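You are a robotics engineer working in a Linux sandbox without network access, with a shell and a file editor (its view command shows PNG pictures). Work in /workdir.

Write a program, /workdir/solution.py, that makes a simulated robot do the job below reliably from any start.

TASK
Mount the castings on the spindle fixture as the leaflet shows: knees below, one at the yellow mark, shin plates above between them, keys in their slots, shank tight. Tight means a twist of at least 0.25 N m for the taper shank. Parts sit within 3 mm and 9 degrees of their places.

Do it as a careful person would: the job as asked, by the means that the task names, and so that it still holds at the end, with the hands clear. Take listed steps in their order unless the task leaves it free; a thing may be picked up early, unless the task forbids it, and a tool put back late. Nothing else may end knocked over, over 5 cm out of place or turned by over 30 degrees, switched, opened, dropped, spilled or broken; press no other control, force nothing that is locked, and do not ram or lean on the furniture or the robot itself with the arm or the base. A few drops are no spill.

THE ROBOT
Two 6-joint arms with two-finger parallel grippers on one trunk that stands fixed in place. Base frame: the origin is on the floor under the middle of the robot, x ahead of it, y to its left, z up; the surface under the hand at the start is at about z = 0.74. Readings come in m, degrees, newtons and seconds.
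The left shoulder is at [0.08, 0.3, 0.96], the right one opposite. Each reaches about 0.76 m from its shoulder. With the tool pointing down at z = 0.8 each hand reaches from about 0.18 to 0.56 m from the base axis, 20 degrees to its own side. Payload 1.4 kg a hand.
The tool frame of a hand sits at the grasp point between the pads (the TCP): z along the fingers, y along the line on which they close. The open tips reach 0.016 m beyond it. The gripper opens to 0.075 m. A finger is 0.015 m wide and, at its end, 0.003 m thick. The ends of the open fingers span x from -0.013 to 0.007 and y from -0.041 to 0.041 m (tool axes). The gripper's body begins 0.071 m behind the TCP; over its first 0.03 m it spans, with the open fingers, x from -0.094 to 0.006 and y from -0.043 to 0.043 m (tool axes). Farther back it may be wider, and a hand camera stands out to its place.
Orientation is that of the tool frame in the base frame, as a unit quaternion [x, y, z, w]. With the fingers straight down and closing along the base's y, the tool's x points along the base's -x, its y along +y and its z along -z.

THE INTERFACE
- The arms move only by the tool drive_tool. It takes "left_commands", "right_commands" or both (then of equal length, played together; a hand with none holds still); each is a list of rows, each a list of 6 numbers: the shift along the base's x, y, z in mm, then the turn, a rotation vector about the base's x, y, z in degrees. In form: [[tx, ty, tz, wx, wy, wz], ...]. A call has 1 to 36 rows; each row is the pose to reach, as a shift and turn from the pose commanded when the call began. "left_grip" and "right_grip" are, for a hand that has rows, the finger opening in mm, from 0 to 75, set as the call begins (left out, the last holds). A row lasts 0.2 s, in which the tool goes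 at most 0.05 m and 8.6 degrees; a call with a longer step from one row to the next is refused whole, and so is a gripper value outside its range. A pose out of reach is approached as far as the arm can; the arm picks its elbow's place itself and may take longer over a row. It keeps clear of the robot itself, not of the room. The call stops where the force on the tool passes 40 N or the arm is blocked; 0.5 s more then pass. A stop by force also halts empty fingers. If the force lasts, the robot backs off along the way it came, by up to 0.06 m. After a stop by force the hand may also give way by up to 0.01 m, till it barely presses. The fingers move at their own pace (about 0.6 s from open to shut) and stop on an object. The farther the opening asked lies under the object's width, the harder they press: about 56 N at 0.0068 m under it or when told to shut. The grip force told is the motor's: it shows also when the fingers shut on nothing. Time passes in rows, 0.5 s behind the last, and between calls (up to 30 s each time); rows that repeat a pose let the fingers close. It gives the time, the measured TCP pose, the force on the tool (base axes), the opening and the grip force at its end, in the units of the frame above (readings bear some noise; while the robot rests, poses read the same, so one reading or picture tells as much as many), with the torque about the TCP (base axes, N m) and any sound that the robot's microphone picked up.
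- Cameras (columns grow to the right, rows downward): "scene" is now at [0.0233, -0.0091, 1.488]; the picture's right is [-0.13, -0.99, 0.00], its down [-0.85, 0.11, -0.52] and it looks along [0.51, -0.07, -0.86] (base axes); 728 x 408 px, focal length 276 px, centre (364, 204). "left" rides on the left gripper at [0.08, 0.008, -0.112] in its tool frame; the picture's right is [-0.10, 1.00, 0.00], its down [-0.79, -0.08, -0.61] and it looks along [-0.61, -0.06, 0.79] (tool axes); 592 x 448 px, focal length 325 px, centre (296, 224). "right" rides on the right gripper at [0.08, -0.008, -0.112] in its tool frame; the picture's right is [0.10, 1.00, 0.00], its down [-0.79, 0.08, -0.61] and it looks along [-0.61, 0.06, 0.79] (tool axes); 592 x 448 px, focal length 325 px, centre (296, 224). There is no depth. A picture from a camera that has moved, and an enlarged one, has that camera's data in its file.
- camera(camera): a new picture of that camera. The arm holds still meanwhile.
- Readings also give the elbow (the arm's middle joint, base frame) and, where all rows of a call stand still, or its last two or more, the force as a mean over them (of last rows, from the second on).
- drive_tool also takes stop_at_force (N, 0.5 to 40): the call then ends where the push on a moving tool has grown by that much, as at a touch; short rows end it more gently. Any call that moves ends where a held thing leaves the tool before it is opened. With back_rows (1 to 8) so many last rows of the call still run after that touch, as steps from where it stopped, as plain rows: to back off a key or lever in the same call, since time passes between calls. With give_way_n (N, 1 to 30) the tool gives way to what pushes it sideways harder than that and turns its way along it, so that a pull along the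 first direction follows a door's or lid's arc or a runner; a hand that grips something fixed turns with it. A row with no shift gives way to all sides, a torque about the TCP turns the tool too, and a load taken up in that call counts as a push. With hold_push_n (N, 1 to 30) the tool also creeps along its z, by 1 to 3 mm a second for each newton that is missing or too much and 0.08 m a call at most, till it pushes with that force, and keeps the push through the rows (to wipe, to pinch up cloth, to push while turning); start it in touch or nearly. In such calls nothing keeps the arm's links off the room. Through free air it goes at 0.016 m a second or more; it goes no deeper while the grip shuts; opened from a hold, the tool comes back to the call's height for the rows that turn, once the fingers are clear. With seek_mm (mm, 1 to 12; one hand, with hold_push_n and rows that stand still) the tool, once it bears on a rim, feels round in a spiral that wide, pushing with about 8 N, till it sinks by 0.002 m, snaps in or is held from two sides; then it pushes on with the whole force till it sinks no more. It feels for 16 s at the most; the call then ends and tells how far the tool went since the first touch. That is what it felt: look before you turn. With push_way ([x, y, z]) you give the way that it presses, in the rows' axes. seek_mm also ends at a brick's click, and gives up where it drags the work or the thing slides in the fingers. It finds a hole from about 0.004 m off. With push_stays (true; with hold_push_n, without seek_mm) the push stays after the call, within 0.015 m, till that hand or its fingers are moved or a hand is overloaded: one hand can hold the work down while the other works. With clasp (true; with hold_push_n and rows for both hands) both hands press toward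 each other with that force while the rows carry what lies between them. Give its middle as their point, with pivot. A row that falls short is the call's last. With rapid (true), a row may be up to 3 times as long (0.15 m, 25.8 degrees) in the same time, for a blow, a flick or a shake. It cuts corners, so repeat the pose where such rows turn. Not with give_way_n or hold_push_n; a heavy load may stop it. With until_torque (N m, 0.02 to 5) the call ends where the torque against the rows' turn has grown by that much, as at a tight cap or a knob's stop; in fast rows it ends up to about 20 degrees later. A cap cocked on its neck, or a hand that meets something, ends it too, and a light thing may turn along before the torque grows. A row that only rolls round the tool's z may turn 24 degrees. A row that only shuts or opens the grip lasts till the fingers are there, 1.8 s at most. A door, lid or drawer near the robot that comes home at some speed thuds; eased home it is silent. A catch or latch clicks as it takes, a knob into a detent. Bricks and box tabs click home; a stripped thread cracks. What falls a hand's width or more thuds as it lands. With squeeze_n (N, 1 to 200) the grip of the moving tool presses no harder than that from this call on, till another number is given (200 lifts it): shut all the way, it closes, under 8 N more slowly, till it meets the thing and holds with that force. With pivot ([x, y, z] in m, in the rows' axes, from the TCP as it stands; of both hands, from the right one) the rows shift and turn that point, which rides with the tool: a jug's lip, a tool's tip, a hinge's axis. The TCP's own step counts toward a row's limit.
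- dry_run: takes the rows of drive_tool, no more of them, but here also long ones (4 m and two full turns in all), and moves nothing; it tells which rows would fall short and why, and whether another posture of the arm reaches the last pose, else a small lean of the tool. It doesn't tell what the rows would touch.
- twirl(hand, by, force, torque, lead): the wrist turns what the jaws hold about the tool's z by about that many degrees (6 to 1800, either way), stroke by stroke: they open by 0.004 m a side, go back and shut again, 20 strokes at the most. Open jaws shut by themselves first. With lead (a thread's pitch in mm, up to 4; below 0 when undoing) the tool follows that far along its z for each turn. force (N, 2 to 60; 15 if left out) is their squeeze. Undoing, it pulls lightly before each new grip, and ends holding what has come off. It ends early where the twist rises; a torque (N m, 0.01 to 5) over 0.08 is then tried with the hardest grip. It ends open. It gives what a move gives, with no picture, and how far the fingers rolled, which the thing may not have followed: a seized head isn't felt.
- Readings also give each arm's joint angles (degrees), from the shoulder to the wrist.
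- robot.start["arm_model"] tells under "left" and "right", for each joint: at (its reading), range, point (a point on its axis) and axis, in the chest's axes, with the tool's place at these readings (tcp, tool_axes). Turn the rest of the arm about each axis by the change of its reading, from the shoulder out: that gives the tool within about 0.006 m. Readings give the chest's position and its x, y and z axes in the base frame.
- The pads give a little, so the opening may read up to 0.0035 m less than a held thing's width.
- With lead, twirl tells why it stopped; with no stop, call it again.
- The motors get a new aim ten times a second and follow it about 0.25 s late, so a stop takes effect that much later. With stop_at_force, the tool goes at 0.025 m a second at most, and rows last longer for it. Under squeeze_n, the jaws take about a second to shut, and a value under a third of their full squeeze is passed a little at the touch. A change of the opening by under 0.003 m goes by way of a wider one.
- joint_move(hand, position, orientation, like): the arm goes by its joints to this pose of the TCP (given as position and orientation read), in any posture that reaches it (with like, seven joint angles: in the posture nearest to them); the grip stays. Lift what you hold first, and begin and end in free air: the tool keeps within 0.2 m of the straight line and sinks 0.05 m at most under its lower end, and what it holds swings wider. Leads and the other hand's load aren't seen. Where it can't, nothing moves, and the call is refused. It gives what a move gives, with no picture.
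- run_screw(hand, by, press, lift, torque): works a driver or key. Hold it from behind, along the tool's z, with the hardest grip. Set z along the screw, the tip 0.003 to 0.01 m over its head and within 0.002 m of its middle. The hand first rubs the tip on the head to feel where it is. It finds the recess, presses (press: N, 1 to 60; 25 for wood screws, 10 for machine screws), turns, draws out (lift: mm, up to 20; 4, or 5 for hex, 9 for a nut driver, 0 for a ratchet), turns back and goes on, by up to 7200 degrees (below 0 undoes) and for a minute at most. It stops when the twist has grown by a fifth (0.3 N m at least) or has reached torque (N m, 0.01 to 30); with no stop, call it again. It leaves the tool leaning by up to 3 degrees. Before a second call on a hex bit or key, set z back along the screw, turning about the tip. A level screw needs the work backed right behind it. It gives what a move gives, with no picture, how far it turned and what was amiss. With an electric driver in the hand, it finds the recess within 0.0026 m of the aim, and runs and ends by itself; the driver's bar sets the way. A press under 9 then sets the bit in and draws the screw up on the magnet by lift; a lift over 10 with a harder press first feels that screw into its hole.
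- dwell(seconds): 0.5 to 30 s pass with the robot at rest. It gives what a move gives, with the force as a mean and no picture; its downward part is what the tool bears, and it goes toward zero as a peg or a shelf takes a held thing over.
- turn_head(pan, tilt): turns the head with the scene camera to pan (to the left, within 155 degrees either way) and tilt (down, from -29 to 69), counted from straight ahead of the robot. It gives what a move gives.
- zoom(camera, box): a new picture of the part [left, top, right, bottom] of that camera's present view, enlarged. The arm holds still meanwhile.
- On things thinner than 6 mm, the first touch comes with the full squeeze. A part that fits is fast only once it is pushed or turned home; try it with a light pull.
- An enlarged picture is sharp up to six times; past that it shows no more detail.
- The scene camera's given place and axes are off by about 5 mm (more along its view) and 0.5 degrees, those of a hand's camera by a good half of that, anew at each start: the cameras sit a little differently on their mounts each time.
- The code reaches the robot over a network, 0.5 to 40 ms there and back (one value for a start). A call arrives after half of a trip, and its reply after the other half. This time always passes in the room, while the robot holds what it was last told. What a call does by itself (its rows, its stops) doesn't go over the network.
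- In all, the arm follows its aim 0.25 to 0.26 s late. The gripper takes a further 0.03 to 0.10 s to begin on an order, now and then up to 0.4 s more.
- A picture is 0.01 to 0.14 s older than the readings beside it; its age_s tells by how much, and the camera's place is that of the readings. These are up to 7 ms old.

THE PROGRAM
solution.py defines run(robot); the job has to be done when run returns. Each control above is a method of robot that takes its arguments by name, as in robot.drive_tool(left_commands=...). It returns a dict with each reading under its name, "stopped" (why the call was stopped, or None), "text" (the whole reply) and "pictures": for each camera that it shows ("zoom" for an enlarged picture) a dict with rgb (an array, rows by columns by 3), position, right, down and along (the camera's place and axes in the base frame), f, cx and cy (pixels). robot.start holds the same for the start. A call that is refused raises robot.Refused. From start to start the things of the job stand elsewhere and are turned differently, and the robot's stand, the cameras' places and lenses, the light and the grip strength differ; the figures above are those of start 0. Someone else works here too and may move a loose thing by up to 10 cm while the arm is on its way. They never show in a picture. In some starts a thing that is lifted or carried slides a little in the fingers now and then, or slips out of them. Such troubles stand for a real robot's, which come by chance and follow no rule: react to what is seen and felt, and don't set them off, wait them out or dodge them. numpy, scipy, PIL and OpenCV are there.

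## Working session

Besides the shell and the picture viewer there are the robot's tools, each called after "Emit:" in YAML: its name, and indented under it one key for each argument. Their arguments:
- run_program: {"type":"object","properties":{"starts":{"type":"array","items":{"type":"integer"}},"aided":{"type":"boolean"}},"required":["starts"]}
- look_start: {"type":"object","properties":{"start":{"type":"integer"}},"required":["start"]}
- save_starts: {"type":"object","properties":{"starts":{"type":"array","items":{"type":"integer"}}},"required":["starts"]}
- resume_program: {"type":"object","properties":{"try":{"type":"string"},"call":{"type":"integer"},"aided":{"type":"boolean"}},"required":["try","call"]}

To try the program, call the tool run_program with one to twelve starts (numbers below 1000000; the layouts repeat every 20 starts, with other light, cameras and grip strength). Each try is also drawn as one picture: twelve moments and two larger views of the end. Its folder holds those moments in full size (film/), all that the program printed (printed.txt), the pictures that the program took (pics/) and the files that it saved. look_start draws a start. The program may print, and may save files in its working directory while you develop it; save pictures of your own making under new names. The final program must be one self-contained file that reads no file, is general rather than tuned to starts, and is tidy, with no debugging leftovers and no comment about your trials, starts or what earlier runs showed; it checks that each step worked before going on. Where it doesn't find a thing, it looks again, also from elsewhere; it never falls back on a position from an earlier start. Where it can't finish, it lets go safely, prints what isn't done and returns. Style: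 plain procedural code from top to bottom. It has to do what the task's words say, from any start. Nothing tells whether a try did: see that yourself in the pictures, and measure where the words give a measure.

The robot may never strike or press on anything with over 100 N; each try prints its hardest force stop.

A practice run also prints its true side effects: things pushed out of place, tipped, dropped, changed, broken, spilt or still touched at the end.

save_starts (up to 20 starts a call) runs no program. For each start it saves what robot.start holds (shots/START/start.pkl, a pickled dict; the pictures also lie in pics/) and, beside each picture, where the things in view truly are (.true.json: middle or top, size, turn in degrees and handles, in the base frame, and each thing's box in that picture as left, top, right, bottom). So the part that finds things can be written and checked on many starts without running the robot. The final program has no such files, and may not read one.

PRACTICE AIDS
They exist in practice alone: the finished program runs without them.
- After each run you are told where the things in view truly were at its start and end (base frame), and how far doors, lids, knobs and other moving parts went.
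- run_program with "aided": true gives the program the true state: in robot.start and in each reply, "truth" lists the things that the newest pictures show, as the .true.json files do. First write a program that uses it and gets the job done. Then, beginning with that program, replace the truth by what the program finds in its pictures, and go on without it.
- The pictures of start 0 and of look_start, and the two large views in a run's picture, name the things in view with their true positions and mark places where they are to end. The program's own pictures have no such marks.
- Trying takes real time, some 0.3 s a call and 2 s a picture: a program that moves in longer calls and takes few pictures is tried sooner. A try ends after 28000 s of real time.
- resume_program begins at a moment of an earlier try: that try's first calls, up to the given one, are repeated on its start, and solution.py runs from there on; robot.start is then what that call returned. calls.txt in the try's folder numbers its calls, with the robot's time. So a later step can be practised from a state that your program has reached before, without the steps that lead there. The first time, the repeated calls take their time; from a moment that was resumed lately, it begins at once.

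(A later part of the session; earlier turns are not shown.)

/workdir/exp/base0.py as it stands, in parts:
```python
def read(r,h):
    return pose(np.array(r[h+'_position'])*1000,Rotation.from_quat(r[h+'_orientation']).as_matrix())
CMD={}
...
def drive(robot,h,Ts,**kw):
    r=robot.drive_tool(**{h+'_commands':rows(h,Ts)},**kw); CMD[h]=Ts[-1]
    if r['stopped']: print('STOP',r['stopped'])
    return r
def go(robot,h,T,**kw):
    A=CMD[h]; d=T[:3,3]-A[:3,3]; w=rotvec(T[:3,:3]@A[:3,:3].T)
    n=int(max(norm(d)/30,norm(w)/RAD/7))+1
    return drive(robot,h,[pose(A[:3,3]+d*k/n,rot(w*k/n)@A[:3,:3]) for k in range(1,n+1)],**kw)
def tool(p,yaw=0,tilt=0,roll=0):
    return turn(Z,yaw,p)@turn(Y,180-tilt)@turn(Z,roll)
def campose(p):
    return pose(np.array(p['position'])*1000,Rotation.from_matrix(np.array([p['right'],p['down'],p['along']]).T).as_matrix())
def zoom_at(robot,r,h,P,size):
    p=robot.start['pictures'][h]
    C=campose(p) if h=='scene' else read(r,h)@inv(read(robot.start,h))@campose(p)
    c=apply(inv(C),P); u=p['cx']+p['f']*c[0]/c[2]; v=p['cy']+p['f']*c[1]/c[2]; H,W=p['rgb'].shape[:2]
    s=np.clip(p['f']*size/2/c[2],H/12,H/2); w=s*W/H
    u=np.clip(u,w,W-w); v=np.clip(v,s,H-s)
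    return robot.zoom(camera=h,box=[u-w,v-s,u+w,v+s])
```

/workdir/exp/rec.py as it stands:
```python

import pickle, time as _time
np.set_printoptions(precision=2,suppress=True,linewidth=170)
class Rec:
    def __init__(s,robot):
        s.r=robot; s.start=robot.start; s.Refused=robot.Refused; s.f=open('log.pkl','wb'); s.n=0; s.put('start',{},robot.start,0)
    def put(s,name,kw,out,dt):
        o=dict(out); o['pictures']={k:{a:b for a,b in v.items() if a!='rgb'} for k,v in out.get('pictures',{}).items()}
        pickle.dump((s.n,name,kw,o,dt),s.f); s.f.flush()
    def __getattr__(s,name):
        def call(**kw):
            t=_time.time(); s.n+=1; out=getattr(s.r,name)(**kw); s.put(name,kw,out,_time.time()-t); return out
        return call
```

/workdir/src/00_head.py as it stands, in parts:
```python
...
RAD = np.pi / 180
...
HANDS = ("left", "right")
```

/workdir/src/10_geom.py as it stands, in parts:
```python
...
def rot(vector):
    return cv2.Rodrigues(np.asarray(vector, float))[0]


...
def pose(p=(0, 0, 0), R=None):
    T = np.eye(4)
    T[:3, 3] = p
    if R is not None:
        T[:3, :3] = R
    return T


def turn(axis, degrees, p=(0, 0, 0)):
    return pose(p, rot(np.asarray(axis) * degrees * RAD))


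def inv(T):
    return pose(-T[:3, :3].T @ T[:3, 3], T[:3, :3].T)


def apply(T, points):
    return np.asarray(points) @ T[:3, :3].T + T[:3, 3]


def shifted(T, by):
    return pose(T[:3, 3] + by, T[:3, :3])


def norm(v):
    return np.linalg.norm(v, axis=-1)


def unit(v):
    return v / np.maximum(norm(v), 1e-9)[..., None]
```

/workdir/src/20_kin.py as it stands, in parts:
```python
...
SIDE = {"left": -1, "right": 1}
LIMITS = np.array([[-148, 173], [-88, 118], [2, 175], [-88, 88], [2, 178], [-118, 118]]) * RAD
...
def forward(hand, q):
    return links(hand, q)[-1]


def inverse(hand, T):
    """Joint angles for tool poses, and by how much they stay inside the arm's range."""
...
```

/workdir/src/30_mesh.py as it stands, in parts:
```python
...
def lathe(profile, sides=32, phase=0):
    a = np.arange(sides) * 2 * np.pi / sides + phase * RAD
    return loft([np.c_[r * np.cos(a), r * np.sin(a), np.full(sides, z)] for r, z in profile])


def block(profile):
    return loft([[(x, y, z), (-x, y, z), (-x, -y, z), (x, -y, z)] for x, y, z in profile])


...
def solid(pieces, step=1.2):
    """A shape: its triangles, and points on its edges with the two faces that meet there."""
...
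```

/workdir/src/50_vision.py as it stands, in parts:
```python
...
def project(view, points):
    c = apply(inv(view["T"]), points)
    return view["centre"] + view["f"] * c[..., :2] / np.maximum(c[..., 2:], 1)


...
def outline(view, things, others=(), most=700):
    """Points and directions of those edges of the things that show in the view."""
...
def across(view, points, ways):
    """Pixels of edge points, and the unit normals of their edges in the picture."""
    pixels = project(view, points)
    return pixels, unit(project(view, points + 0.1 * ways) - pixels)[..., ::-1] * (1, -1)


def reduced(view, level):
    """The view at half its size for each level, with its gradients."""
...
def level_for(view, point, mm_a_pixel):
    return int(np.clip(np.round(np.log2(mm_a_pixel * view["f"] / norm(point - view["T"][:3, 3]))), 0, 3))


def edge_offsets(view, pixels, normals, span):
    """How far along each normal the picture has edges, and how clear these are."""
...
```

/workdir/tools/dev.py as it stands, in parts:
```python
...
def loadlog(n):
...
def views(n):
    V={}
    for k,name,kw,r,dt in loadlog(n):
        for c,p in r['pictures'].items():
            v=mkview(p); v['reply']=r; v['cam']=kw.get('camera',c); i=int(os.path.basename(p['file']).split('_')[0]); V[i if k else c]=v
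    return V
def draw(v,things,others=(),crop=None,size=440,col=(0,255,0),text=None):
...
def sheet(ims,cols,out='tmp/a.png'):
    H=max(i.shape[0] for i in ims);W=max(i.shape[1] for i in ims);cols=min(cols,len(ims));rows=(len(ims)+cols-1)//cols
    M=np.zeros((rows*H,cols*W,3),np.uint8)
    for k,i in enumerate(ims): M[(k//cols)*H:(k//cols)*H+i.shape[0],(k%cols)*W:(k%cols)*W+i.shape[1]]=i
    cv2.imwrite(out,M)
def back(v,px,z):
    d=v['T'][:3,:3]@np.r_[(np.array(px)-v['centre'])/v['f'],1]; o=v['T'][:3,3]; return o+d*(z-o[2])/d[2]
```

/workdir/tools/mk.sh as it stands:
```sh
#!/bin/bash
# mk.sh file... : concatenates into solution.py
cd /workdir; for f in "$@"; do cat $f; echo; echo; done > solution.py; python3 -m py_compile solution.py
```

View /workdir/tmp/a.png

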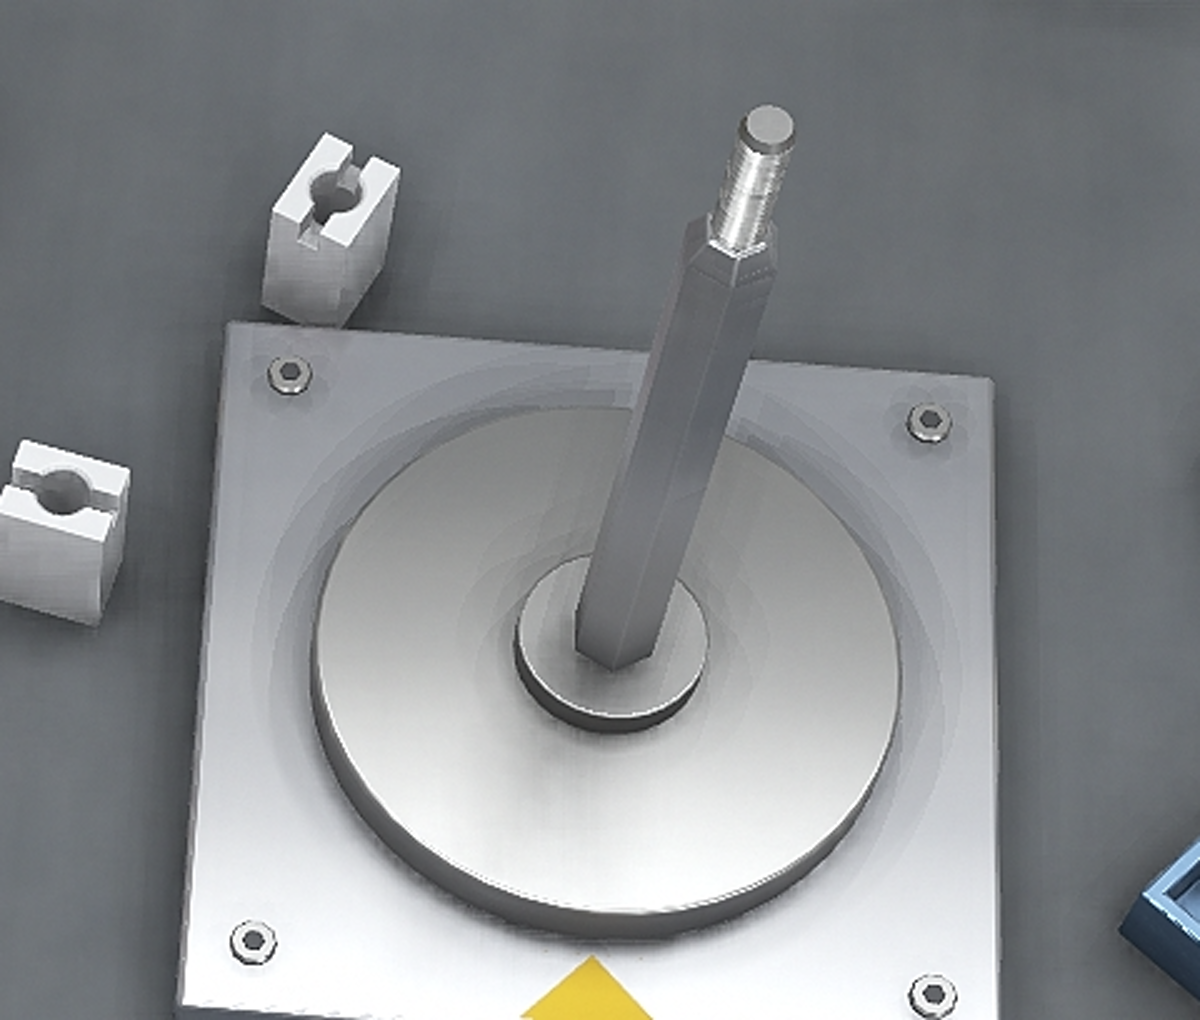

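```bash
cd /workdir; cat >> src/50_vision.py <<'E'


def moved(D, things):
    return [(shape, D @ T) for shape, T in things]


def about(centre, change):
    """The motion that shifts the centre by change[:3] and turns about it by change[3:]."""
    R = rot(change[3:])
    return pose(centre + change[:3] - R @ centre, R)


def spread(side, up, lean, twist):
    return np.diag([side, side, up, lean * RAD, lean * RAD, twist * RAD])


def align(views, things, doubt, others=(), centre=None, scales=(0.8, 0.35, 0.15)):
    """Moves the things as one, within the doubt, until their edges lie on those of the views.

    Gives the motion, the share of the edges that were found, and how firmly they fix the motion."""
    centre = apply(things[-1][1], things[-1][0]["middle"]) if centre is None else centre
    amount, share, firm = np.zeros(doubt.shape[1]), 0.0, np.zeros((6, 6))
    for scale in scales:
        change, found = doubt @ amount, []
        for full in views:
            view = reduced(full, level_for(full, centre, scale))
            points, ways = outline(view, moved(about(centre, change), things), others)
            if len(points) > 8:
                pixels, normals = across(view, points, ways)
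                pull = np.stack([((project(view, points + 0.01 * e) - pixels) * normals).sum(1) * 100 for e in (X, Y, Z)], 1)
                trust = 1 / (0.3 ** 2 + (0.12 * norm(pull)) ** 2) / max(len(points) / 40, 4)
                found.append((np.c_[pull, np.cross(points - centre - change[:3], pull)], trust,
                              *edge_offsets(view, pixels, normals, 5)))
        if not found:
            return np.eye(4), 0.0, np.zeros((6, 6))
        J, trust, offsets, clear = map(np.concatenate, zip(*found))
        A, first = J @ doubt, amount
        for width in (2.5, 2.0, 1.6, 1.3, 1.0, 1.0, 0.8, 0.8, 0.8):
            votes = clear * np.exp(-0.5 * ((offsets - (A @ (amount - first))[:, None]) / width) ** 2)
            total = votes.sum(1) + 1e-9
            weight = trust * total / (total + 0.15)
            aim = (votes * offsets).sum(1) / total + A @ first
            amount = np.linalg.solve((A.T * weight) @ A + np.eye(len(amount)), A.T @ (weight * aim))
        share = (clear * np.exp(-0.5 * ((offsets - (A @ (amount - first))[:, None]) / 1.3) ** 2)).max(1).mean()
        firm = (J.T * weight) @ J
    return about(centre, doubt @ amount), share, firm


def edge_maps(view):
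    """For eight directions, how near each pixel is to an edge of that direction."""
    if "maps" not in view:
        gx, gy = view["slope"][..., 0], view["slope"][..., 1]
        size = np.hypot(gx, gy)
        rise = np.maximum(size - 0.7 * cv2.morphologyEx(size, cv2.MORPH_OPEN, np.ones((5, 5))) - 0.3, 0)
        clear = (cv2.Canny((gx * 20).astype("i2"), (gy * 20).astype("i2"), 12, 24, L2gradient=True) > 0) * rise / (rise + 1.2)
        angle = np.arctan2(gy, gx) * 8 / np.pi
        maps = []
        for k in range(8):
            ridge = (clear * (abs((angle - k + 4) % 8 - 4) < 0.95)).astype("f4")
            rings = [cv2.dilate(ridge, cv2.getStructuringElement(cv2.MORPH_ELLIPSE, (n, n))) for n in (3, 5)]
            maps.append(0.2 * ridge + 0.4 * rings[0] + 0.4 * rings[1])
        view["maps"] = np.pad(maps, ((0, 0), (1, 1), (1, 1)))
    return view["maps"]


def edge_scores(view, points, ways, shifts):
    """The share of the edge points that the view shows, for each of the shifts in space."""
    maps = edge_maps(view)
    pixels, normals = across(view, points, ways)
    k = np.round(np.arctan2(normals[:, 1], normals[:, 0]) * 8 / np.pi).astype(int) % 8
    p, s = apply(inv(view["T"]), points).astype("f4"), (shifts @ view["T"][:3, :3]).astype("f4")
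    depth = np.maximum(p[:, 2] + s[:, 2:], 1) / np.float32(view["f"])
    u, v = (np.clip((p[:, i] + s[:, i:i + 1]) / depth + np.float32(view["centre"][i] + 1.5), 0, maps.shape[2 - i] - 1).astype("i4")
            for i in (0, 1))
    return maps[k, v, u].mean(1)


def grid(reach, step, axes=(X, Y)):
    k = np.arange(-int(reach / step), int(reach / step) + 1) * step
    shifts = np.stack(np.meshgrid(k, k), -1).reshape(-1, 2)
    return shifts[norm(shifts) <= reach] @ np.array(axes)


def search(full, things, reach, others=(), level=False, scale=0.8):
    """The shift, across the view or level, that best lays the things on the view's edges, and its score."""
    centre = apply(things[-1][1], things[-1][0]["middle"])
    view = reduced(full, level_for(full, centre, scale))
    points, ways = outline(view, things, others, 250)
    if len(points) < 12:
        return np.eye(4), 0.0
    ray = centre - view["T"][:3, 3]
    right = unit(np.cross(view["T"][:3, 1], ray))
    shifts = grid(reach, 1.3 * norm(ray) / view["f"], (X, Y) if level else (right, np.cross(unit(ray), right)))
    scores = edge_scores(view, points, ways, shifts)
    best = np.argmax(scores * (1 - 0.12 * (norm(shifts) / reach) ** 2))
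    return pose(shifts[best]), scores[best]
E
cat > tools/pfit.py <<'E'
# parametric shape fitting (development only)
exec(open('/workdir/tools/dev.py').read())
from scipy.spatial import cKDTree
def bary(faces,P):
    # for points on edges: (face, corner weights)
    a=faces.reshape(-1,3); b=np.roll(faces,-1,1).reshape(-1,3); d=b-a; L=(d*d).sum(1)+1e-12
    t=np.clip((P@d.T-(a*d).sum(1))/L,0,1)
    D2=(P*P).sum(1)[:,None]-2*(P@a.T)-2*t*(P@d.T)+(a*a).sum(1)+2*t*(a*d).sum(1)+t*t*L
    k=D2.argmin(1); return k,t[np.arange(len(P)),k]
def pfit(build,par,sig,obs,scales=(0.8,0.5,0.35,0.25,0.15,0.15),step=0.8,verbose=True,reg=None):
    # obs: list of dict(v=view,T=pose,doubt=6x6,others=[]); par: dict; sig: dict of prior sigmas
    names=list(sig); p0=np.array([par[n] for n in names],float); s=np.array([sig[n] for n in names]); p=p0.copy(); m=len(p)
    mk=lambda p: np.concatenate(build(**{**par,**dict(zip(names,p))}))
    for o in obs: o['a']=np.zeros(6); o['T0']=o['T']
    for scale in scales:
        F=mk(p); sh=solid([F],step); dF=np.array([(mk(p+e*s*1e-3)-F)*1e3 for e in np.eye(m)]); rowsJ=[]
        for i,o in enumerate(obs):
            c=o.setdefault('c',apply(o['T0'],sh['middle'])); view=reduced(o['v'],level_for(o['v'],c,scale))
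            P,W=outline(view,[(sh,o['T'])],o.get('others',()),900)
            if 'mask' in o: k=o['mask'](project(o['v'],P)); P,W=P[k],W[k]
            if len(P)<10: continue
            px,n=across(view,P,W); pull=np.stack([((project(view,P+0.01*e)-px)*n).sum(1)*100 for e in (X,Y,Z)],1)
            k,t=bary(F,apply(inv(o['T']),P)); dP=dF.reshape(m,-1,3)[:,k]*(1-t)[:,None]+np.roll(dF,-1,2).reshape(m,-1,3)[:,k]*t[:,None]
            J=np.zeros((len(P),m+6*len(obs))); J[:,:m]=np.einsum('mnk,nk->nm',dP@o['T'][:3,:3].T,pull)
            J[:,m+6*i:m+6*i+6]=np.c_[pull,np.cross(P-c-(o['doubt']@o['a'])[:3],pull)]@o['doubt']
            rowsJ.append((J,1/(0.3**2+(0.12*norm(pull))**2)/5,*edge_offsets(view,px,n,5),np.full(len(P),i)))
        A,trust,off,clear,idx=map(np.concatenate,zip(*rowsJ)); x=x0=np.r_[(p-p0)/s,np.concatenate([o['a'] for o in obs])]
        for w in (2.5,2,1.6,1.3,1,1,.8,.8):
            votes=clear*np.exp(-.5*((off-(A@(x-x0))[:,None])/w)**2); tot=votes.sum(1)+1e-9; wt=trust*tot/(tot+.15)
            H=(A.T*wt)@A+np.eye(len(x)); x=np.linalg.solve(H,A.T@(wt*((votes*off).sum(1)/tot+A@x0)))
        p=p0+x[:m]*s
        for i,o in enumerate(obs): o['a']=x[m+6*i:m+6*i+6]; o['T']=about(o['c'],o['doubt']@o['a'])@o['T0']; o['share']=votes.max(1)[idx==i].mean() if (idx==i).any() else 0
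    sd=np.sqrt(np.diag(np.linalg.inv(H)))[:m]*s
    for o in obs: o.pop('c')
    if verbose: print(' '.join(f'{n}={a:.2f}({b:.2f})' for n,a,b in zip(names,p,sd)),'| share',np.array([o['share'] for o in obs]))
    return {**par,**dict(zip(names,p))},solid([mk(p)],step)
def init(v,sh,T,reach=15,doubt=spread(6,6,3,3),others=()):
    D,s=search(v,[(sh,T)],reach,others); T=D@T
    D,s,_=align([v],[(sh,T)],doubt,others,scales=(1.2,0.8,0.5))
    return dict(v=v,T=D@T,doubt=doubt,others=others)
E
cat > tmp/t.py <<'E'
exec(open('/workdir/tools/dev.py').read())
V=views(4); v=V[68]
f=lambda u,w,z: back(v,((u+.5)/2.5+119.5,(w+.5)/2.5-.5),z)
print('plate',f(228,322,750),f(993,378,750),f(180,1003,750),'screws',f(289,371,752),f(930,418,752),f(253,940,752),f(934,994,752),'mark',f(593,955,750))
for z in (760,762,765): print('disc',z,f(316,655,z),f(900,680,z),f(612,912,z),f(590,408,z))
for z in (768,772): print('boss',z,f(518,632,z),f(708,640,z),f(610,717,z))
for z in (900,910,920,930): print(z,f(769,124,z),f(741,232,z-28),f(735,287,z-35))
E
python3 tmp/t.py
```

```text
plate [543.85  -6.58 750.  ] [ 544.64 -176.93  750.  ] [373.9   -7.95 750.  ] screws [530.65 -20.89 752.  ] [ 531.35 -162.54  752.  ] [388.89 -22.04 752.  ] [ 389.38 -163.59  752.  ] mark [392.97 -93.09 750.  ]
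disc 760 [453.68 -30.71 760.  ] [ 458.97 -154.45  760.  ] [398.04 -95.33 760.  ] [521.37 -86.69 760.  ]
disc 762 [452.44 -30.61 762.  ] [ 457.72 -154.01  762.  ] [396.96 -95.05 762.  ] [519.94 -86.43 762.  ]
disc 765 [450.59 -30.46 765.  ] [ 455.85 -153.34  765.  ] [395.34 -94.63 765.  ] [517.81 -86.05 765.  ]
boss 768 [458.24 -72.4  768.  ] [ 459.98 -112.34  768.  ] [439.47 -92.36 768.  ]
boss 772 [455.72 -71.96 772.  ] [ 457.45 -111.68  772.  ] [437.05 -91.81 772.  ]
900 [485.85 -99.06 900.  ] [483.5  -99.29 872.  ] [476.27 -99.62 865.  ]
910 [477.62 -97.25 910.  ] [475.69 -97.56 882.  ] [468.67 -97.9  875.  ]
920 [469.39 -95.44 920.  ] [467.88 -95.84 892.  ] [461.06 -96.19 885.  ]
930 [461.15 -93.63 930.  ] [460.07 -94.11 902.  ] [453.46 -94.47 895.  ]
```

```bash
cd /workdir; cat > exp/e3.py <<'E'
def run(robot):
    robot=Rec(robot)
    for h in HANDS: CMD[h]=read(robot.start,h)
    deck=[t for t in robot.start['truth'] if t['name']=='star deck'][0]['centre']
    fix=np.array([460,-92,740.]) if abs(deck[0]-.466)<.002 else np.array([497,52,740.])
    rng=np.random.default_rng(1)
    park={'left':tool((300,450,1000),30,20),'right':tool((300,-450,1000),-30,20)}
    for h in HANDS: r=go(robot,h,park[h])
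    zoom_at(robot,r,'scene',fix+Z*50,260)
    for h in HANDS:
        mount=inv(read(robot.start,h))@campose(robot.start['pictures'][h]); n=0
        while n<16:
            q=rng.uniform(*LIMITS.T); T=forward(h,q); C=T@mount
            if inverse(h,T)[1]<4*RAD or abs(inverse(h,T)[0]-q).max()>.01 or T[2,3]<(975 if n%2 else 860) or C[2,3]<900 or T[2,2]>-.45 or abs(q[4]-np.pi/2)>45*RAD or not 280<T[0,3]<560 or C[0,3]<200 or abs(q[5])>80*RAD: continue
            if T[2,3]<975 and (norm(T[:2,3]-fix[:2])<120 or (T[1,3]-fix[1])*SIDE[h]>-110): continue
            c=apply(inv(C),fix+np.array([[0,0,0],[0,0,190]])); px=c[:,:2]/c[:,2:]*325+(296,224)
            if not(150<c[0,2]<380 and abs(px[0,0]-296)<120 and 60<px[0,1]<150 and abs(px[1,0]-296)<80 and px[1,1]<330): continue
            go(robot,h,T); robot.camera(camera=h); n+=1
            if n in(3,9):
                for d in (Y*3,Y*3,Y*6,-Y*3,-Y*3,-Y*6,X*8,-X*8,-Z*8,Z*8):
                    r=go(robot,h,shifted(CMD[h],d)); zoom_at(robot,r,h,fix+Z*50,260)
        go(robot,h,park[h])
    h='left'
    for b in [t for t in r['truth'] if 0] if 0 else [t for t in robot.start['truth'] if t['name']=='socket bush' and t['centre'][0]<.39][:3]:
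        P=np.array(b['centre'])*1000; yaw=np.arctan2(P[1]-300,P[0]-60)/RAD
        go(robot,h,tool(P+Z*120,yaw,0))
        for tilt in(-15,35):
            r=go(robot,h,tool(P+Z*60,yaw,tilt)); zoom_at(robot,r,h,P,70)
    for h in HANDS:
        go(robot,h,shifted(CMD[h],Z*50)); go(robot,h,tool((350,-SIDE[h]*200,1000),SIDE[h]*20,60)); 
        for g in(75,30,0):
            r=drive(robot,h,[CMD[h]]*3,**{h+'_grip':g}); robot.camera(camera=h)
        for roll,g in((0,75),(80,75),(-80,30)):
            r=go(robot,h,tool((350,-SIDE[h]*100,1000),SIDE[h]*60,70,roll),**{h+'_grip':g})
            zoom_at(robot,r,'scene',apply(CMD[h],(0,0,-70)),260)
            o=HANDS[h=='left']; zoom_at(robot,r,o,apply(CMD[h],(0,0,-70)),260) if 0 else 0
        go(robot,h,park[h])
E
tools/mk.sh src/00* src/10* src/20* exp/rec.py exp/base0.py exp/e3.py
```

```text
(no output)
```

Emit:
run_program:
  starts: [17,1]
  aided: true

```text
start 17: the program ran to its end; ended at 536 s after 194 calls; force stops 0; side effects: none; picture: runs/005_start17/film.png
truly, at the start (base frame, m): star deck middle [0.466, -0.274, 0.752], turned 108.0 degrees; socket bush middle [0.331, 0.119, 0.757], turned -111.0 degrees; small knee casting middle [0.548, 0.263, 0.781], turned -97.0 degrees; socket bush middle [0.386, 0.132, 0.757], turned 103.0 degrees; small knee casting middle [0.551, 0.178, 0.781], turned -89.0 degrees; socket bush middle [0.552, -0.037, 0.757], turned -26.0 degrees; small knee casting middle [0.554, 0.093, 0.781], turned -81.0 degrees; star deck middle [0.53, -0.535, 0.752], turned 52.0 degrees; socket bush middle [0.356, 0.317, 0.757], turned -159.0 degrees; small shin plate middle [0.468, 0.26, 0.77], turned -97.0 degrees; socket bush middle [0.47, 0.017,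 0.757], turned 77.0 degrees; small shin plate middle [0.471, 0.175, 0.77], turned -89.0 degrees; socket bush middle [0.303, 0.359, 0.757], turned -44.0 degrees; small shin plate middle [0.474, 0.09, 0.77], turned -81.0 degrees; spacer tube middle [0.314, -0.185, 0.772], turned 127.0 degrees; collar middle [0.301, -0.307, 0.751], turned -14.0 degrees
truly, at the end (base frame, m): star deck middle [0.466, -0.274, 0.752], turned 108.0 degrees; socket bush middle [0.331, 0.119, 0.757], turned -111.0 degrees; small knee casting middle [0.548, 0.263, 0.781], turned -97.0 degrees; socket bush middle [0.386, 0.132, 0.757], turned 103.0 degrees; small knee casting middle [0.551, 0.178, 0.781], turned -89.0 degrees; socket bush middle [0.552, -0.037, 0.757], turned -26.0 degrees; small knee casting middle [0.554, 0.093, 0.781], turned -81.0 degrees; star deck middle [0.53, -0.535, 0.752], turned 52.0 degrees; socket bush middle [0.356, 0.317, 0.757], turned -159.0 degrees; small shin plate middle [0.468, 0.26, 0.77], turned -97.0 degrees; socket bush middle [0.47, 0.017, 0.757], turned 77.0 degrees; small shin plate middle [0.471, 0.175, 0.77], turned -89.0 degrees; socket bush middle [0.303, 0.359, 0.757], turned -44.0 degrees; small shin plate middle [0.474, 0.09, 0.77], turned -81.0 degrees; spacer tube middle [0.314, -0.185, 0.772], turned 127.0 degrees; collar middle [0.301, -0.307, 0.751], turned -14.0 degrees

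start 1: the program ran to its end; ended at 557 s after 194 calls; force stops 1, the hardest at 40 N; side effects: none; picture: runs/005_start1/film.png
truly, at the start (base frame, m): star deck middle [0.482, -0.109, 0.752], turned -100.0 degrees; socket bush middle [0.369, 0.384, 0.757], turned 72.0 degrees; small knee casting middle [0.616, 0.451, 0.781], turned -96.0 degrees; socket bush middle [0.347, 0.116, 0.757], turned 82.0 degrees; small knee casting middle [0.632, 0.352, 0.781], turned -95.0 degrees; socket bush middle [0.377, 0.017, 0.757], turned -122.0 degrees; small knee casting middle [0.624, 0.28, 0.781], turned -80.0 degrees; star deck middle [0.626, -0.354, 0.752], turned -22.0 degrees; socket bush middle [0.42, 0.375, 0.757], turned 64.0 degrees; small shin plate middle [0.536, 0.447, 0.77], turned -96.0 degrees; socket bush middle [0.401, 0.465, 0.757], turned 98.0 degrees; small shin plate middle [0.54, 0.362, 0.77], turned -88.0 degrees; socket bush middle [0.301, 0.203, 0.757], turned 49.0 degrees; small shin plate middle [0.543, 0.277, 0.77], turned -80.0 degrees; spacer tube middle [0.643, 0.094, 0.772], turned -169.0 degrees; collar middle [0.366, -0.298, 0.751], turned -24.0 degrees
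truly, at the end (base frame, m): star deck middle [0.482, -0.109, 0.752], turned -100.0 degrees; socket bush middle [0.375, 0.378, 0.757], turned 71.0 degrees; socket bush middle [0.348, 0.115, 0.757], turned 81.0 degrees; small knee casting middle [0.632, 0.352, 0.781], turned -95.0 degrees; socket bush middle [0.377, 0.017, 0.757], turned -122.0 degrees; small knee casting middle [0.624, 0.28, 0.781], turned -80.0 degrees; star deck middle [0.626, -0.354, 0.752], turned -22.0 degrees; socket bush middle [0.42, 0.375, 0.757], turned 64.0 degrees; socket bush middle [0.401, 0.465, 0.757], turned 98.0 degrees; socket bush middle [0.301, 0.203, 0.757], turned 49.0 degrees; small shin plate middle [0.543, 0.277, 0.77], turned -80.0 degrees; spacer tube middle [0.643, 0.094, 0.772], turned -169.0 degrees; collar middle [0.366, -0.298, 0.751], turned -24.0 degrees; rack flange middle [0.472, -0.397, 0.745], turned 79.0 degrees; taper shank middle [0.327, -0.114, 0.765], turned 11.0 degrees; casting tray middle [0.581, 0.364, 0.752], turned -87.0 degrees
STOP stopped in row 3 (left hand): the force on the tool passed its limit at 40 N (the readings are from after the stop); the commanded pose is now the measured one
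```

```bash
cd /workdir; ls -l --time-style=full-iso runs/*/log.pkl runs/00[56]*/solution.py runs/00[56]*/pics/000_left.png
```

```text
-rw-r--r-- 1 agent agent 301678 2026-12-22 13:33:56.028371909 +0000 runs/003_start17/log.pkl
-rw-r--r-- 1 agent agent 226595 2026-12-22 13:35:57.204377702 +0000 runs/004_start17/log.pkl
-rw-r--r-- 1 agent agent 716435 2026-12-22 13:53:33.313733215 +0000 runs/005_start1/log.pkl
-rw-r--r-- 1 agent agent 330280 1970-01-01 00:00:00.000000000 +0000 runs/005_start1/pics/000_left.png
-rw-r--r-- 1 agent agent   7351 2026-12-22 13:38:33.090486050 +0000 runs/005_start1/solution.py
-rw-r--r-- 1 agent agent 712730 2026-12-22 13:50:59.926806651 +0000 runs/005_start17/log.pkl
-rw-r--r-- 1 agent agent 291293 1970-01-01 00:00:00.000000000 +0000 runs/005_start17/pics/000_left.png
-rw-r--r-- 1 agent agent   7351 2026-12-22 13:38:32.986035284 +0000 runs/005_start17/solution.py
```

```bash
cd /workdir; sed -i "s|^def rundir.*|def rundir(n): return glob.glob(f'runs/{n:03d}_*')[0] if isinstance(n,int) else glob.glob('runs/%03d_start%d'%n)[0]|" tools/dev.py
cat > tmp/t.py <<'E'
exec(open('/workdir/tools/pfit.py').read())
for n in ((5,17),(5,1)):
    L=loadlog(n); print(' '.join(f"{e[1][:2]}{e[4]:.1f}/{e[3].get('time_s','')}" for e in L[8:24]+L[-30:]))
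def fixture(a=85,h=10,r1=62,h1=20,r2=20,h2=28,hx=9.24,h3=155,hy=6.4,h4=162,rt=5,h5=192,ct=1.2,s=71,sr=4.7,sh=2):
    return [block([(0,0,0),(a,a,0),(a,a,h),(0,0,h)]),lathe([(0,h-1),(r1,h-1),(r1,h1),(r2,h1),(r2,h2),(0,h2)][1:],48),lathe([(r1+1,h),(r1,h),(r1,h+1)],48),
     lathe([(hx+1,h2),(hx,h2),(hx,h3),(hy,h4),(0,h4)],6),lathe([(rt,h4),(rt,h5-ct),(rt-ct,h5),(0,h5)],20)]+[lathe([(sr,h),(sr,h+sh),(0,h+sh)],16)+(i*s,j*s,0) for i in(-1,1) for j in(-1,1)]
sh=solid(fixture(),1.5)
V=views((5,17)); ids=[i for i in V if isinstance(i,int)]
obs=[]
for i in ids[:73]:
    v=V[i]
    if v['f']<330 or v['cam']=='scene' or i%3==0: obs.append(init(v,sh,pose((459.6,-92.4,740)),30,spread(8,8,3,3)))
V4=views(4)
for i in (68,19,16): obs.append(init(V4[i],sh,pose((459.6,-92.4,740)),30,spread(8,8,3,3)))
import inspect
par={k:v.default for k,v in inspect.signature(fixture).parameters.items()}
for k in range(2):
    par,sh=pfit(fixture,par,{k:2 for k in par if k!='a'},obs,step=1.5)
    obs=[o for o in obs if o['share']>.3]
sheet([draw(o['v'],[(sh,o['T'])],crop=1.0,size=500) for o in obs[::len(obs)//5][:6]],3)
E
time python3 tmp/t.py
```

```text
dr1.8/21.5 ca0.9/ dr0.5/22.2 zo0.8/ dr0.5/22.9 zo1.0/ dr0.5/23.6 zo0.6/ dr0.5/24.3 zo0.6/ dr0.5/25.1 zo0.6/ dr0.4/25.8 zo0.6/ dr0.4/26.5 zo0.6/ dr0.8/495.7 dr1.1/497.4 dr0.6/498.5 ca0.8/ dr0.7/500.0 ca0.9/ dr0.6/501.3 ca0.6/ dr0.9/503.0 zo0.9/ dr1.5/506.0 zo0.9/ dr2.6/511.1 zo0.8/ dr1.7/514.0 dr0.6/514.9 dr1.5/517.4 dr0.6/518.5 ca0.8/ dr0.8/520.0 ca0.7/ dr0.8/521.4 ca0.7/ dr1.2/523.1 zo0.8/ dr2.1/526.0 zo0.9/ dr3.3/531.1 zo1.1/ dr3.8/536.2
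dr2.7/30.6 ca1.0/ dr0.4/31.4 zo0.6/ dr0.4/32.1 zo0.6/ dr0.4/32.9 zo0.6/ dr0.5/33.7 zo0.6/ dr0.6/34.4 zo0.6/ dr0.6/35.2 zo0.7/ dr0.5/36.0 zo0.9/ dr1.2/518.8 dr2.6/521.0 dr0.7/522.1 ca0.9/ dr0.8/523.5 ca0.8/ dr0.9/524.8 ca0.8/ dr1.4/526.7 zo1.0/ dr2.2/529.7 zo1.0/ dr2.8/533.7 zo0.9/ dr0.6/534.4 dr0.7/535.4 dr1.4/537.9 dr0.7/539.0 ca0.9/ dr1.0/540.6 ca0.8/ dr0.9/542.0 ca0.9/ dr1.2/543.8 zo0.9/ dr2.3/546.8 zo1.5/ dr3.6/552.0 zo1.0/ dr3.5/557.2
h=8.80(0.04) r1=61.96(0.01) h1=20.10(0.04) r2=19.82(0.01) h2=26.96(0.05) hx=9.24(0.01) h3=158.24(0.14) hy=6.66(0.05) h4=162.51(0.07) rt=4.12(0.02) h5=191.18(0.08) ct=0.08(0.05) s=70.27(0.02) sr=5.19(0.02) sh=1.21(0.03) | share [0.62 0.6  0.63 0.62 0.65 0.65 0.65 0.61 0.64 0.58 0.59 0.62 0.53 0.56 0.55 0.56 0.63 0.6  0.6  0.61 0.62 0.62 0.61 0.64 0.59 0.66 0.62 0.62 0.63 0.63 0.63 0.6  0.63
 0.53 0.68 0.54 0.52 0.53 0.52 0.68 0.55 0.72 0.67 0.65 0.56 0.72 0.65 0.49 0.72]
h=8.79(0.04) r1=61.97(0.01) h1=20.10(0.04) r2=19.81(0.01) h2=26.93(0.05) hx=9.23(0.01) h3=158.36(0.14) hy=6.63(0.05) h4=162.47(0.07) rt=4.12(0.02) h5=191.20(0.08) ct=0.04(0.05) s=70.26(0.02) sr=5.19(0.02) sh=1.14(0.03) | share [0.62 0.61 0.61 0.61 0.64 0.64 0.65 0.62 0.64 0.59 0.59 0.62 0.53 0.56 0.55 0.56 0.63 0.6  0.59 0.6  0.61 0.62 0.61 0.64 0.6  0.66 0.62 0.62 0.63 0.63 0.64 0.6  0.63
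 0.54 0.68 0.55 0.52 0.53 0.53 0.68 0.54 0.72 0.66 0.65 0.55 0.73 0.64 0.49 0.72]
real	0m40.679s
user	1m13.733s
sys	0m5.394s
```

View /workdir/tmp/a.png

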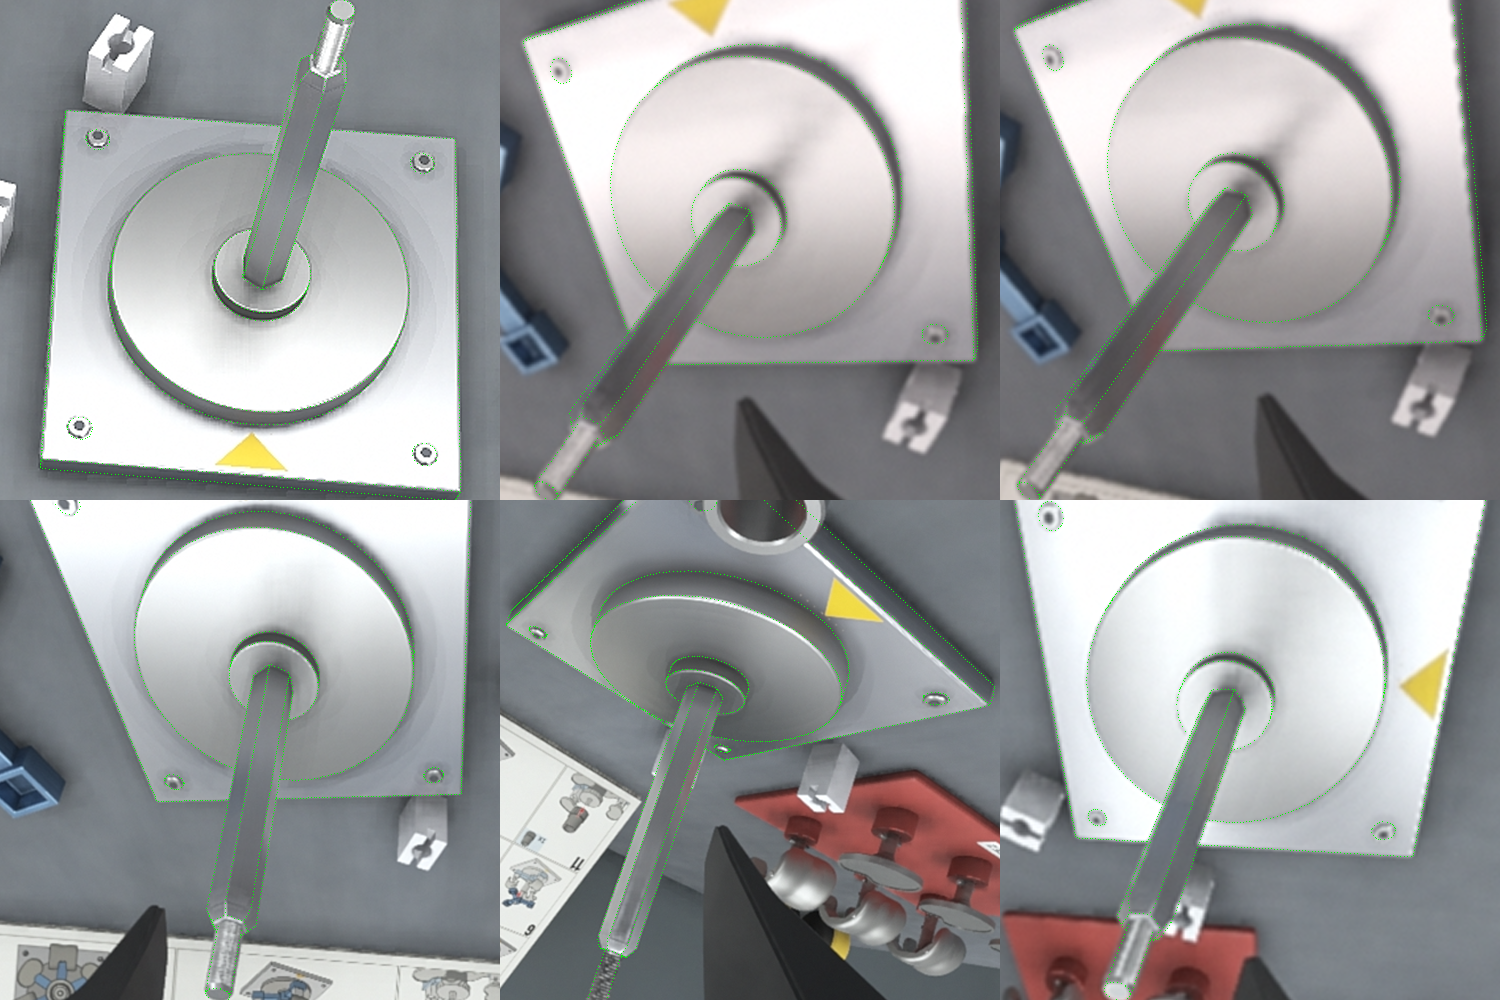

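```bash
cd /workdir; sed -i "1i import os\nos.environ['OPENBLAS_NUM_THREADS']='1'" tools/dev.py
cat >> tools/pfit.py <<'E'
import inspect
def defaults(f): return {k:v.default for k,v in inspect.signature(f).parameters.items()}
def auto(f,cases,fixed,sig=1.0,reach=20,doubt=spread(6,6,2,3),minshare=.25,show=2,step=0.8,size=400):
    par=defaults(f); sh=solid(f(),step)
    obs=[init(v,sh,T,reach,doubt) for v,T in cases]
    for k in range(2):
        par,sh=pfit(f,par,{k:sig for k in par if k not in fixed},obs,verbose=k,step=step); obs=[o for o in obs if o['share']>minshare]
    return [draw(o['v'],[(sh,o['T'])],crop=1.1,size=size) for o in obs[:show]]
E
cat > tmp/t.py <<'E'
exec(open('/workdir/tools/pfit.py').read())
V=views(4); W=views((5,17)); W1=views((5,1)); ims=[]
def top(hx=9.24,h3=156,hy=6.6,h4=163,rt=4.9,h5=192,ct=1.2,cr=1.0):
    return [lathe([(hx,100),(hx,h3),(hy,h4),(0,h4)],6),lathe([(rt,h4),(rt,h5-ct),(rt-cr,h5),(0,h5)],20)]
ims+=auto(top,[(V[15],pose((459.6,-92.4,740)))],['hx','h5'],doubt=spread(6,6,1,1))
def deck(hr=20.8,hh=25,hi=9.8,aw=8.5,ah=14,R=70,px=13.2,py=15.7,ph=18,qx=10.2,qy=12.7,pf=4,az=0):
    out=[lathe([(hi,0),(hr,0),(hr,hh),(hi,hh),(hi,0)],6)]
    for k in range(3):
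        out+=[apply(turn(Z,120*k),p) for p in (box((12,-aw,az),(R-px+1,aw,ah)),block([(0,0,0),(px,py,0),(px,py,ph),(qx,qy,ph),(qx,qy,pf),(0,0,pf)])+(R,0,0))]
    return out
print([back(V[21],p,758) for p in ((72,128),(468,25),(322,345))],back(V[21],(288,200),765))
T=turn(Z,18,(466,-274,740))
ims+=auto(deck,[(V[i],turn(Z,-102,(466,-274,740))) for i in (21,26,23,70)],['hh'],sig=2,step=1.2)
def spacer(r=14,h=65,ri=10.3,c=.5): return [lathe([(ri,0),(r,0),(r,h-c),(r-c,h),(ri,h),(ri,0)])]
ims+=auto(spacer,[(V[i],pose((314,-185,740))) for i in (28,72)],['r'],show=1)
def collar(r=21,h=22,ri=10,c=.5): return [lathe([(ri,0),(r,0),(r,h-c),(r-c,h),(ri,h),(ri,0)])]
ims+=auto(collar,[(V[i],pose((301,-307,740))) for i in (29,71)],['r'],show=1)
def flange(r=27,h=11,ri=5.6,c=.8,g0=3.5,g1=7.5,gd=2,ci=.6): return [lathe([(ri,0),(r-c,0),(r,c),(r,g0),(r-gd,(g0+g1)/2),(r,g1),(r,h-c),(r-c,h),(ri+ci,h),(ri,h-ci),(ri,0)],48)]
p=back(V[32],(235,160),751); print(p)
ims+=auto(flange,[(V[i],pose((p[0],p[1],740))) for i in (39,32,35,71)],['r'])
def shank(r=21,h1=17,r2=19,h2=19,r3=16.5,h=50,ri=12.7,f1=22,rb=5,f2=18): return [lathe([(rb,0),(r,0),(r,h1),(r2,h2),(r3,h),(ri,h),(ri,f1),(rb,f2),(rb,0)],48)]
p=back(V[31],(302,197),790); print(p)
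ims+=auto(shank,[(V[i],pose((p[0],p[1],740))) for i in (31,38,34,71)],['h'],sig=2)
print({t['name']:t['size'] for v in W1.values() for t in v['reply'].get('truth',[])})
ids=[i for i in W1 if isinstance(i,int)]
ims+=[cv2.resize(W1[i]['rgb'][:,72:520,::-1],(400,400)) for i in ids[73:76]]
print(ids[73:])
sheet(ims,4)
E
time python3 tmp/t.py
```

```text
h3=157.93(0.39) hy=5.73(0.10) h4=163.09(0.33) rt=3.89(0.11) ct=0.97(0.31) cr=3.11(0.89) | share [0.49]
[array([ 437.6 , -344.78,  758.  ]), array([ 396.84, -238.1 ,  758.  ]), array([ 513.14, -256.18,  758.  ])] [ 450.56 -279.03  765.  ]
hr=20.96(0.07) hi=9.53(0.05) aw=8.89(0.03) ah=13.45(0.05) R=68.95(0.21) px=13.85(0.05) py=16.47(0.06) ph=17.45(0.05) qx=10.50(0.04) qy=12.85(0.05) pf=3.74(0.10) az=0.49(0.10) | share [0.7  0.59 0.65 0.76]
h=62.37(0.34) ri=10.54(0.04) c=0.15(0.03) | share [0.63 0.84]
h=21.19(0.15) ri=10.33(0.03) c=0.02(0.03) | share [0.65 0.81]
[ 363.33 -435.14  751.  ]
h=10.02(0.06) ri=5.86(0.03) c=0.00(0.02) g0=-0.26(0.08) g1=9.75(0.11) gd=3.20(0.06) ci=-0.04(0.04) | share [0.56 0.54 0.37 0.73]
[ 257.25 -448.37  790.  ]
r=20.37(0.08) h1=19.52(0.10) r2=18.27(0.07) h2=20.12(0.12) r3=16.26(0.07) ri=12.54(0.06) f1=22.60(0.14) rb=5.38(0.04) f2=21.07(0.31) | share [0.79 0.8  0.37 0.91]
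{'star deck': [0.159, 0.137, 0.025], 'socket bush': [0.024, 0.019, 0.034], 'small knee casting': [0.051, 0.049, 0.066], 'small shin plate': [0.059, 0.037, 0.044], 'spacer tube': [0.028, 0.028, 0.065], 'collar': [0.042, 0.042, 0.022], 'rack flange': [0.054, 0.054, 0.011]}
[173, 175, 178, 180, 183, 185, 190, 192, 194, 196, 198, 200, 205, 207, 209, 211, 214, 216]
real	0m6.546s
user	0m5.722s
sys	0m0.816s
```

View /workdir/tmp/a.png

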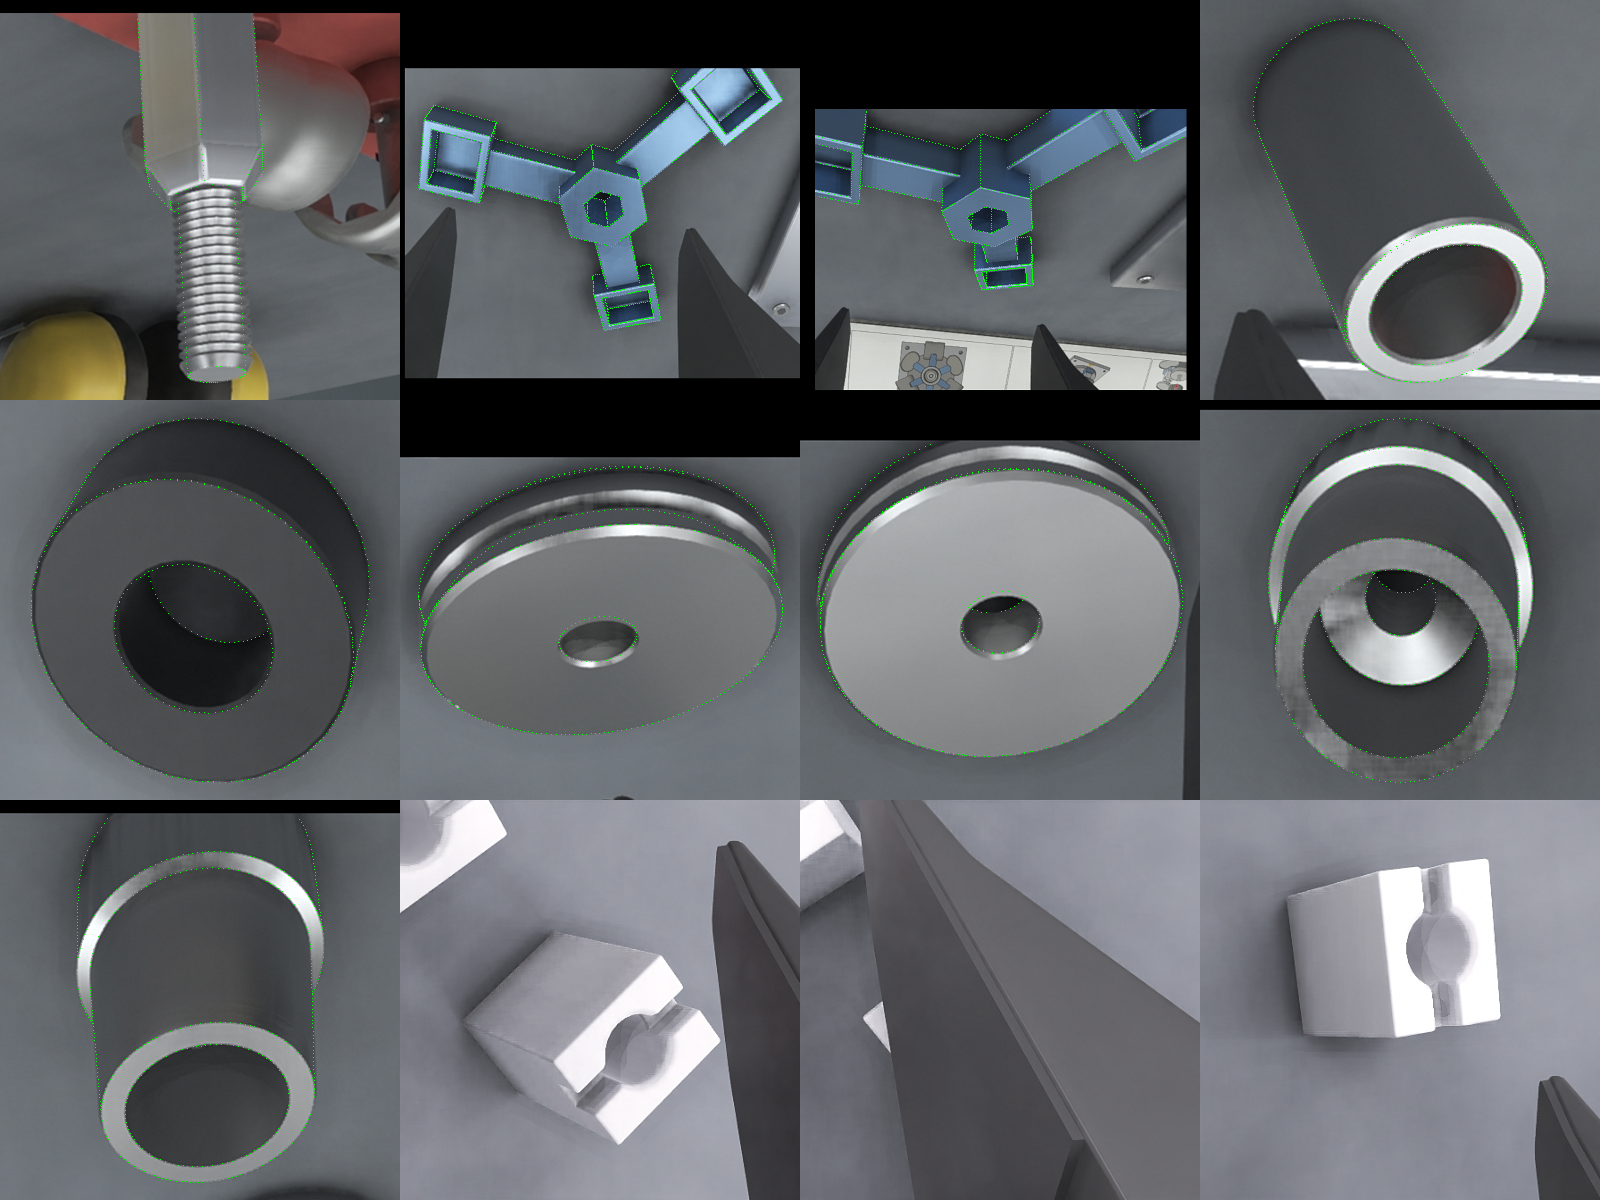

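```bash
cd /workdir; cat > tmp/t.py <<'E'
exec(open('/workdir/tools/pfit.py').read())
W=views((5,17)); ids=[i for i in W if isinstance(i,int)][-12:]; print(ids)
ims=[]
for i in ids[6:]:
    v=W[i]; im=(255*(v['rgb'][:,:,::-1]/255.)**.6).astype('u1').copy(); T=rd(v['reply'],'right') if 'right_position' in v['reply'] else None
    ims.append(im if im.shape[1]<600 else im[:,68:660])
print(list(W[ids[-1]]['reply']))
sheet(ims,3)
E
python3 tmp/t.py
```

```text
[191, 194, 196, 198, 200, 202, 207, 209, 211, 213, 215, 218]
['stopped', 'text', '3.19 times; it has an f, cx and cy of its own', 'truth', 'pictures']
```

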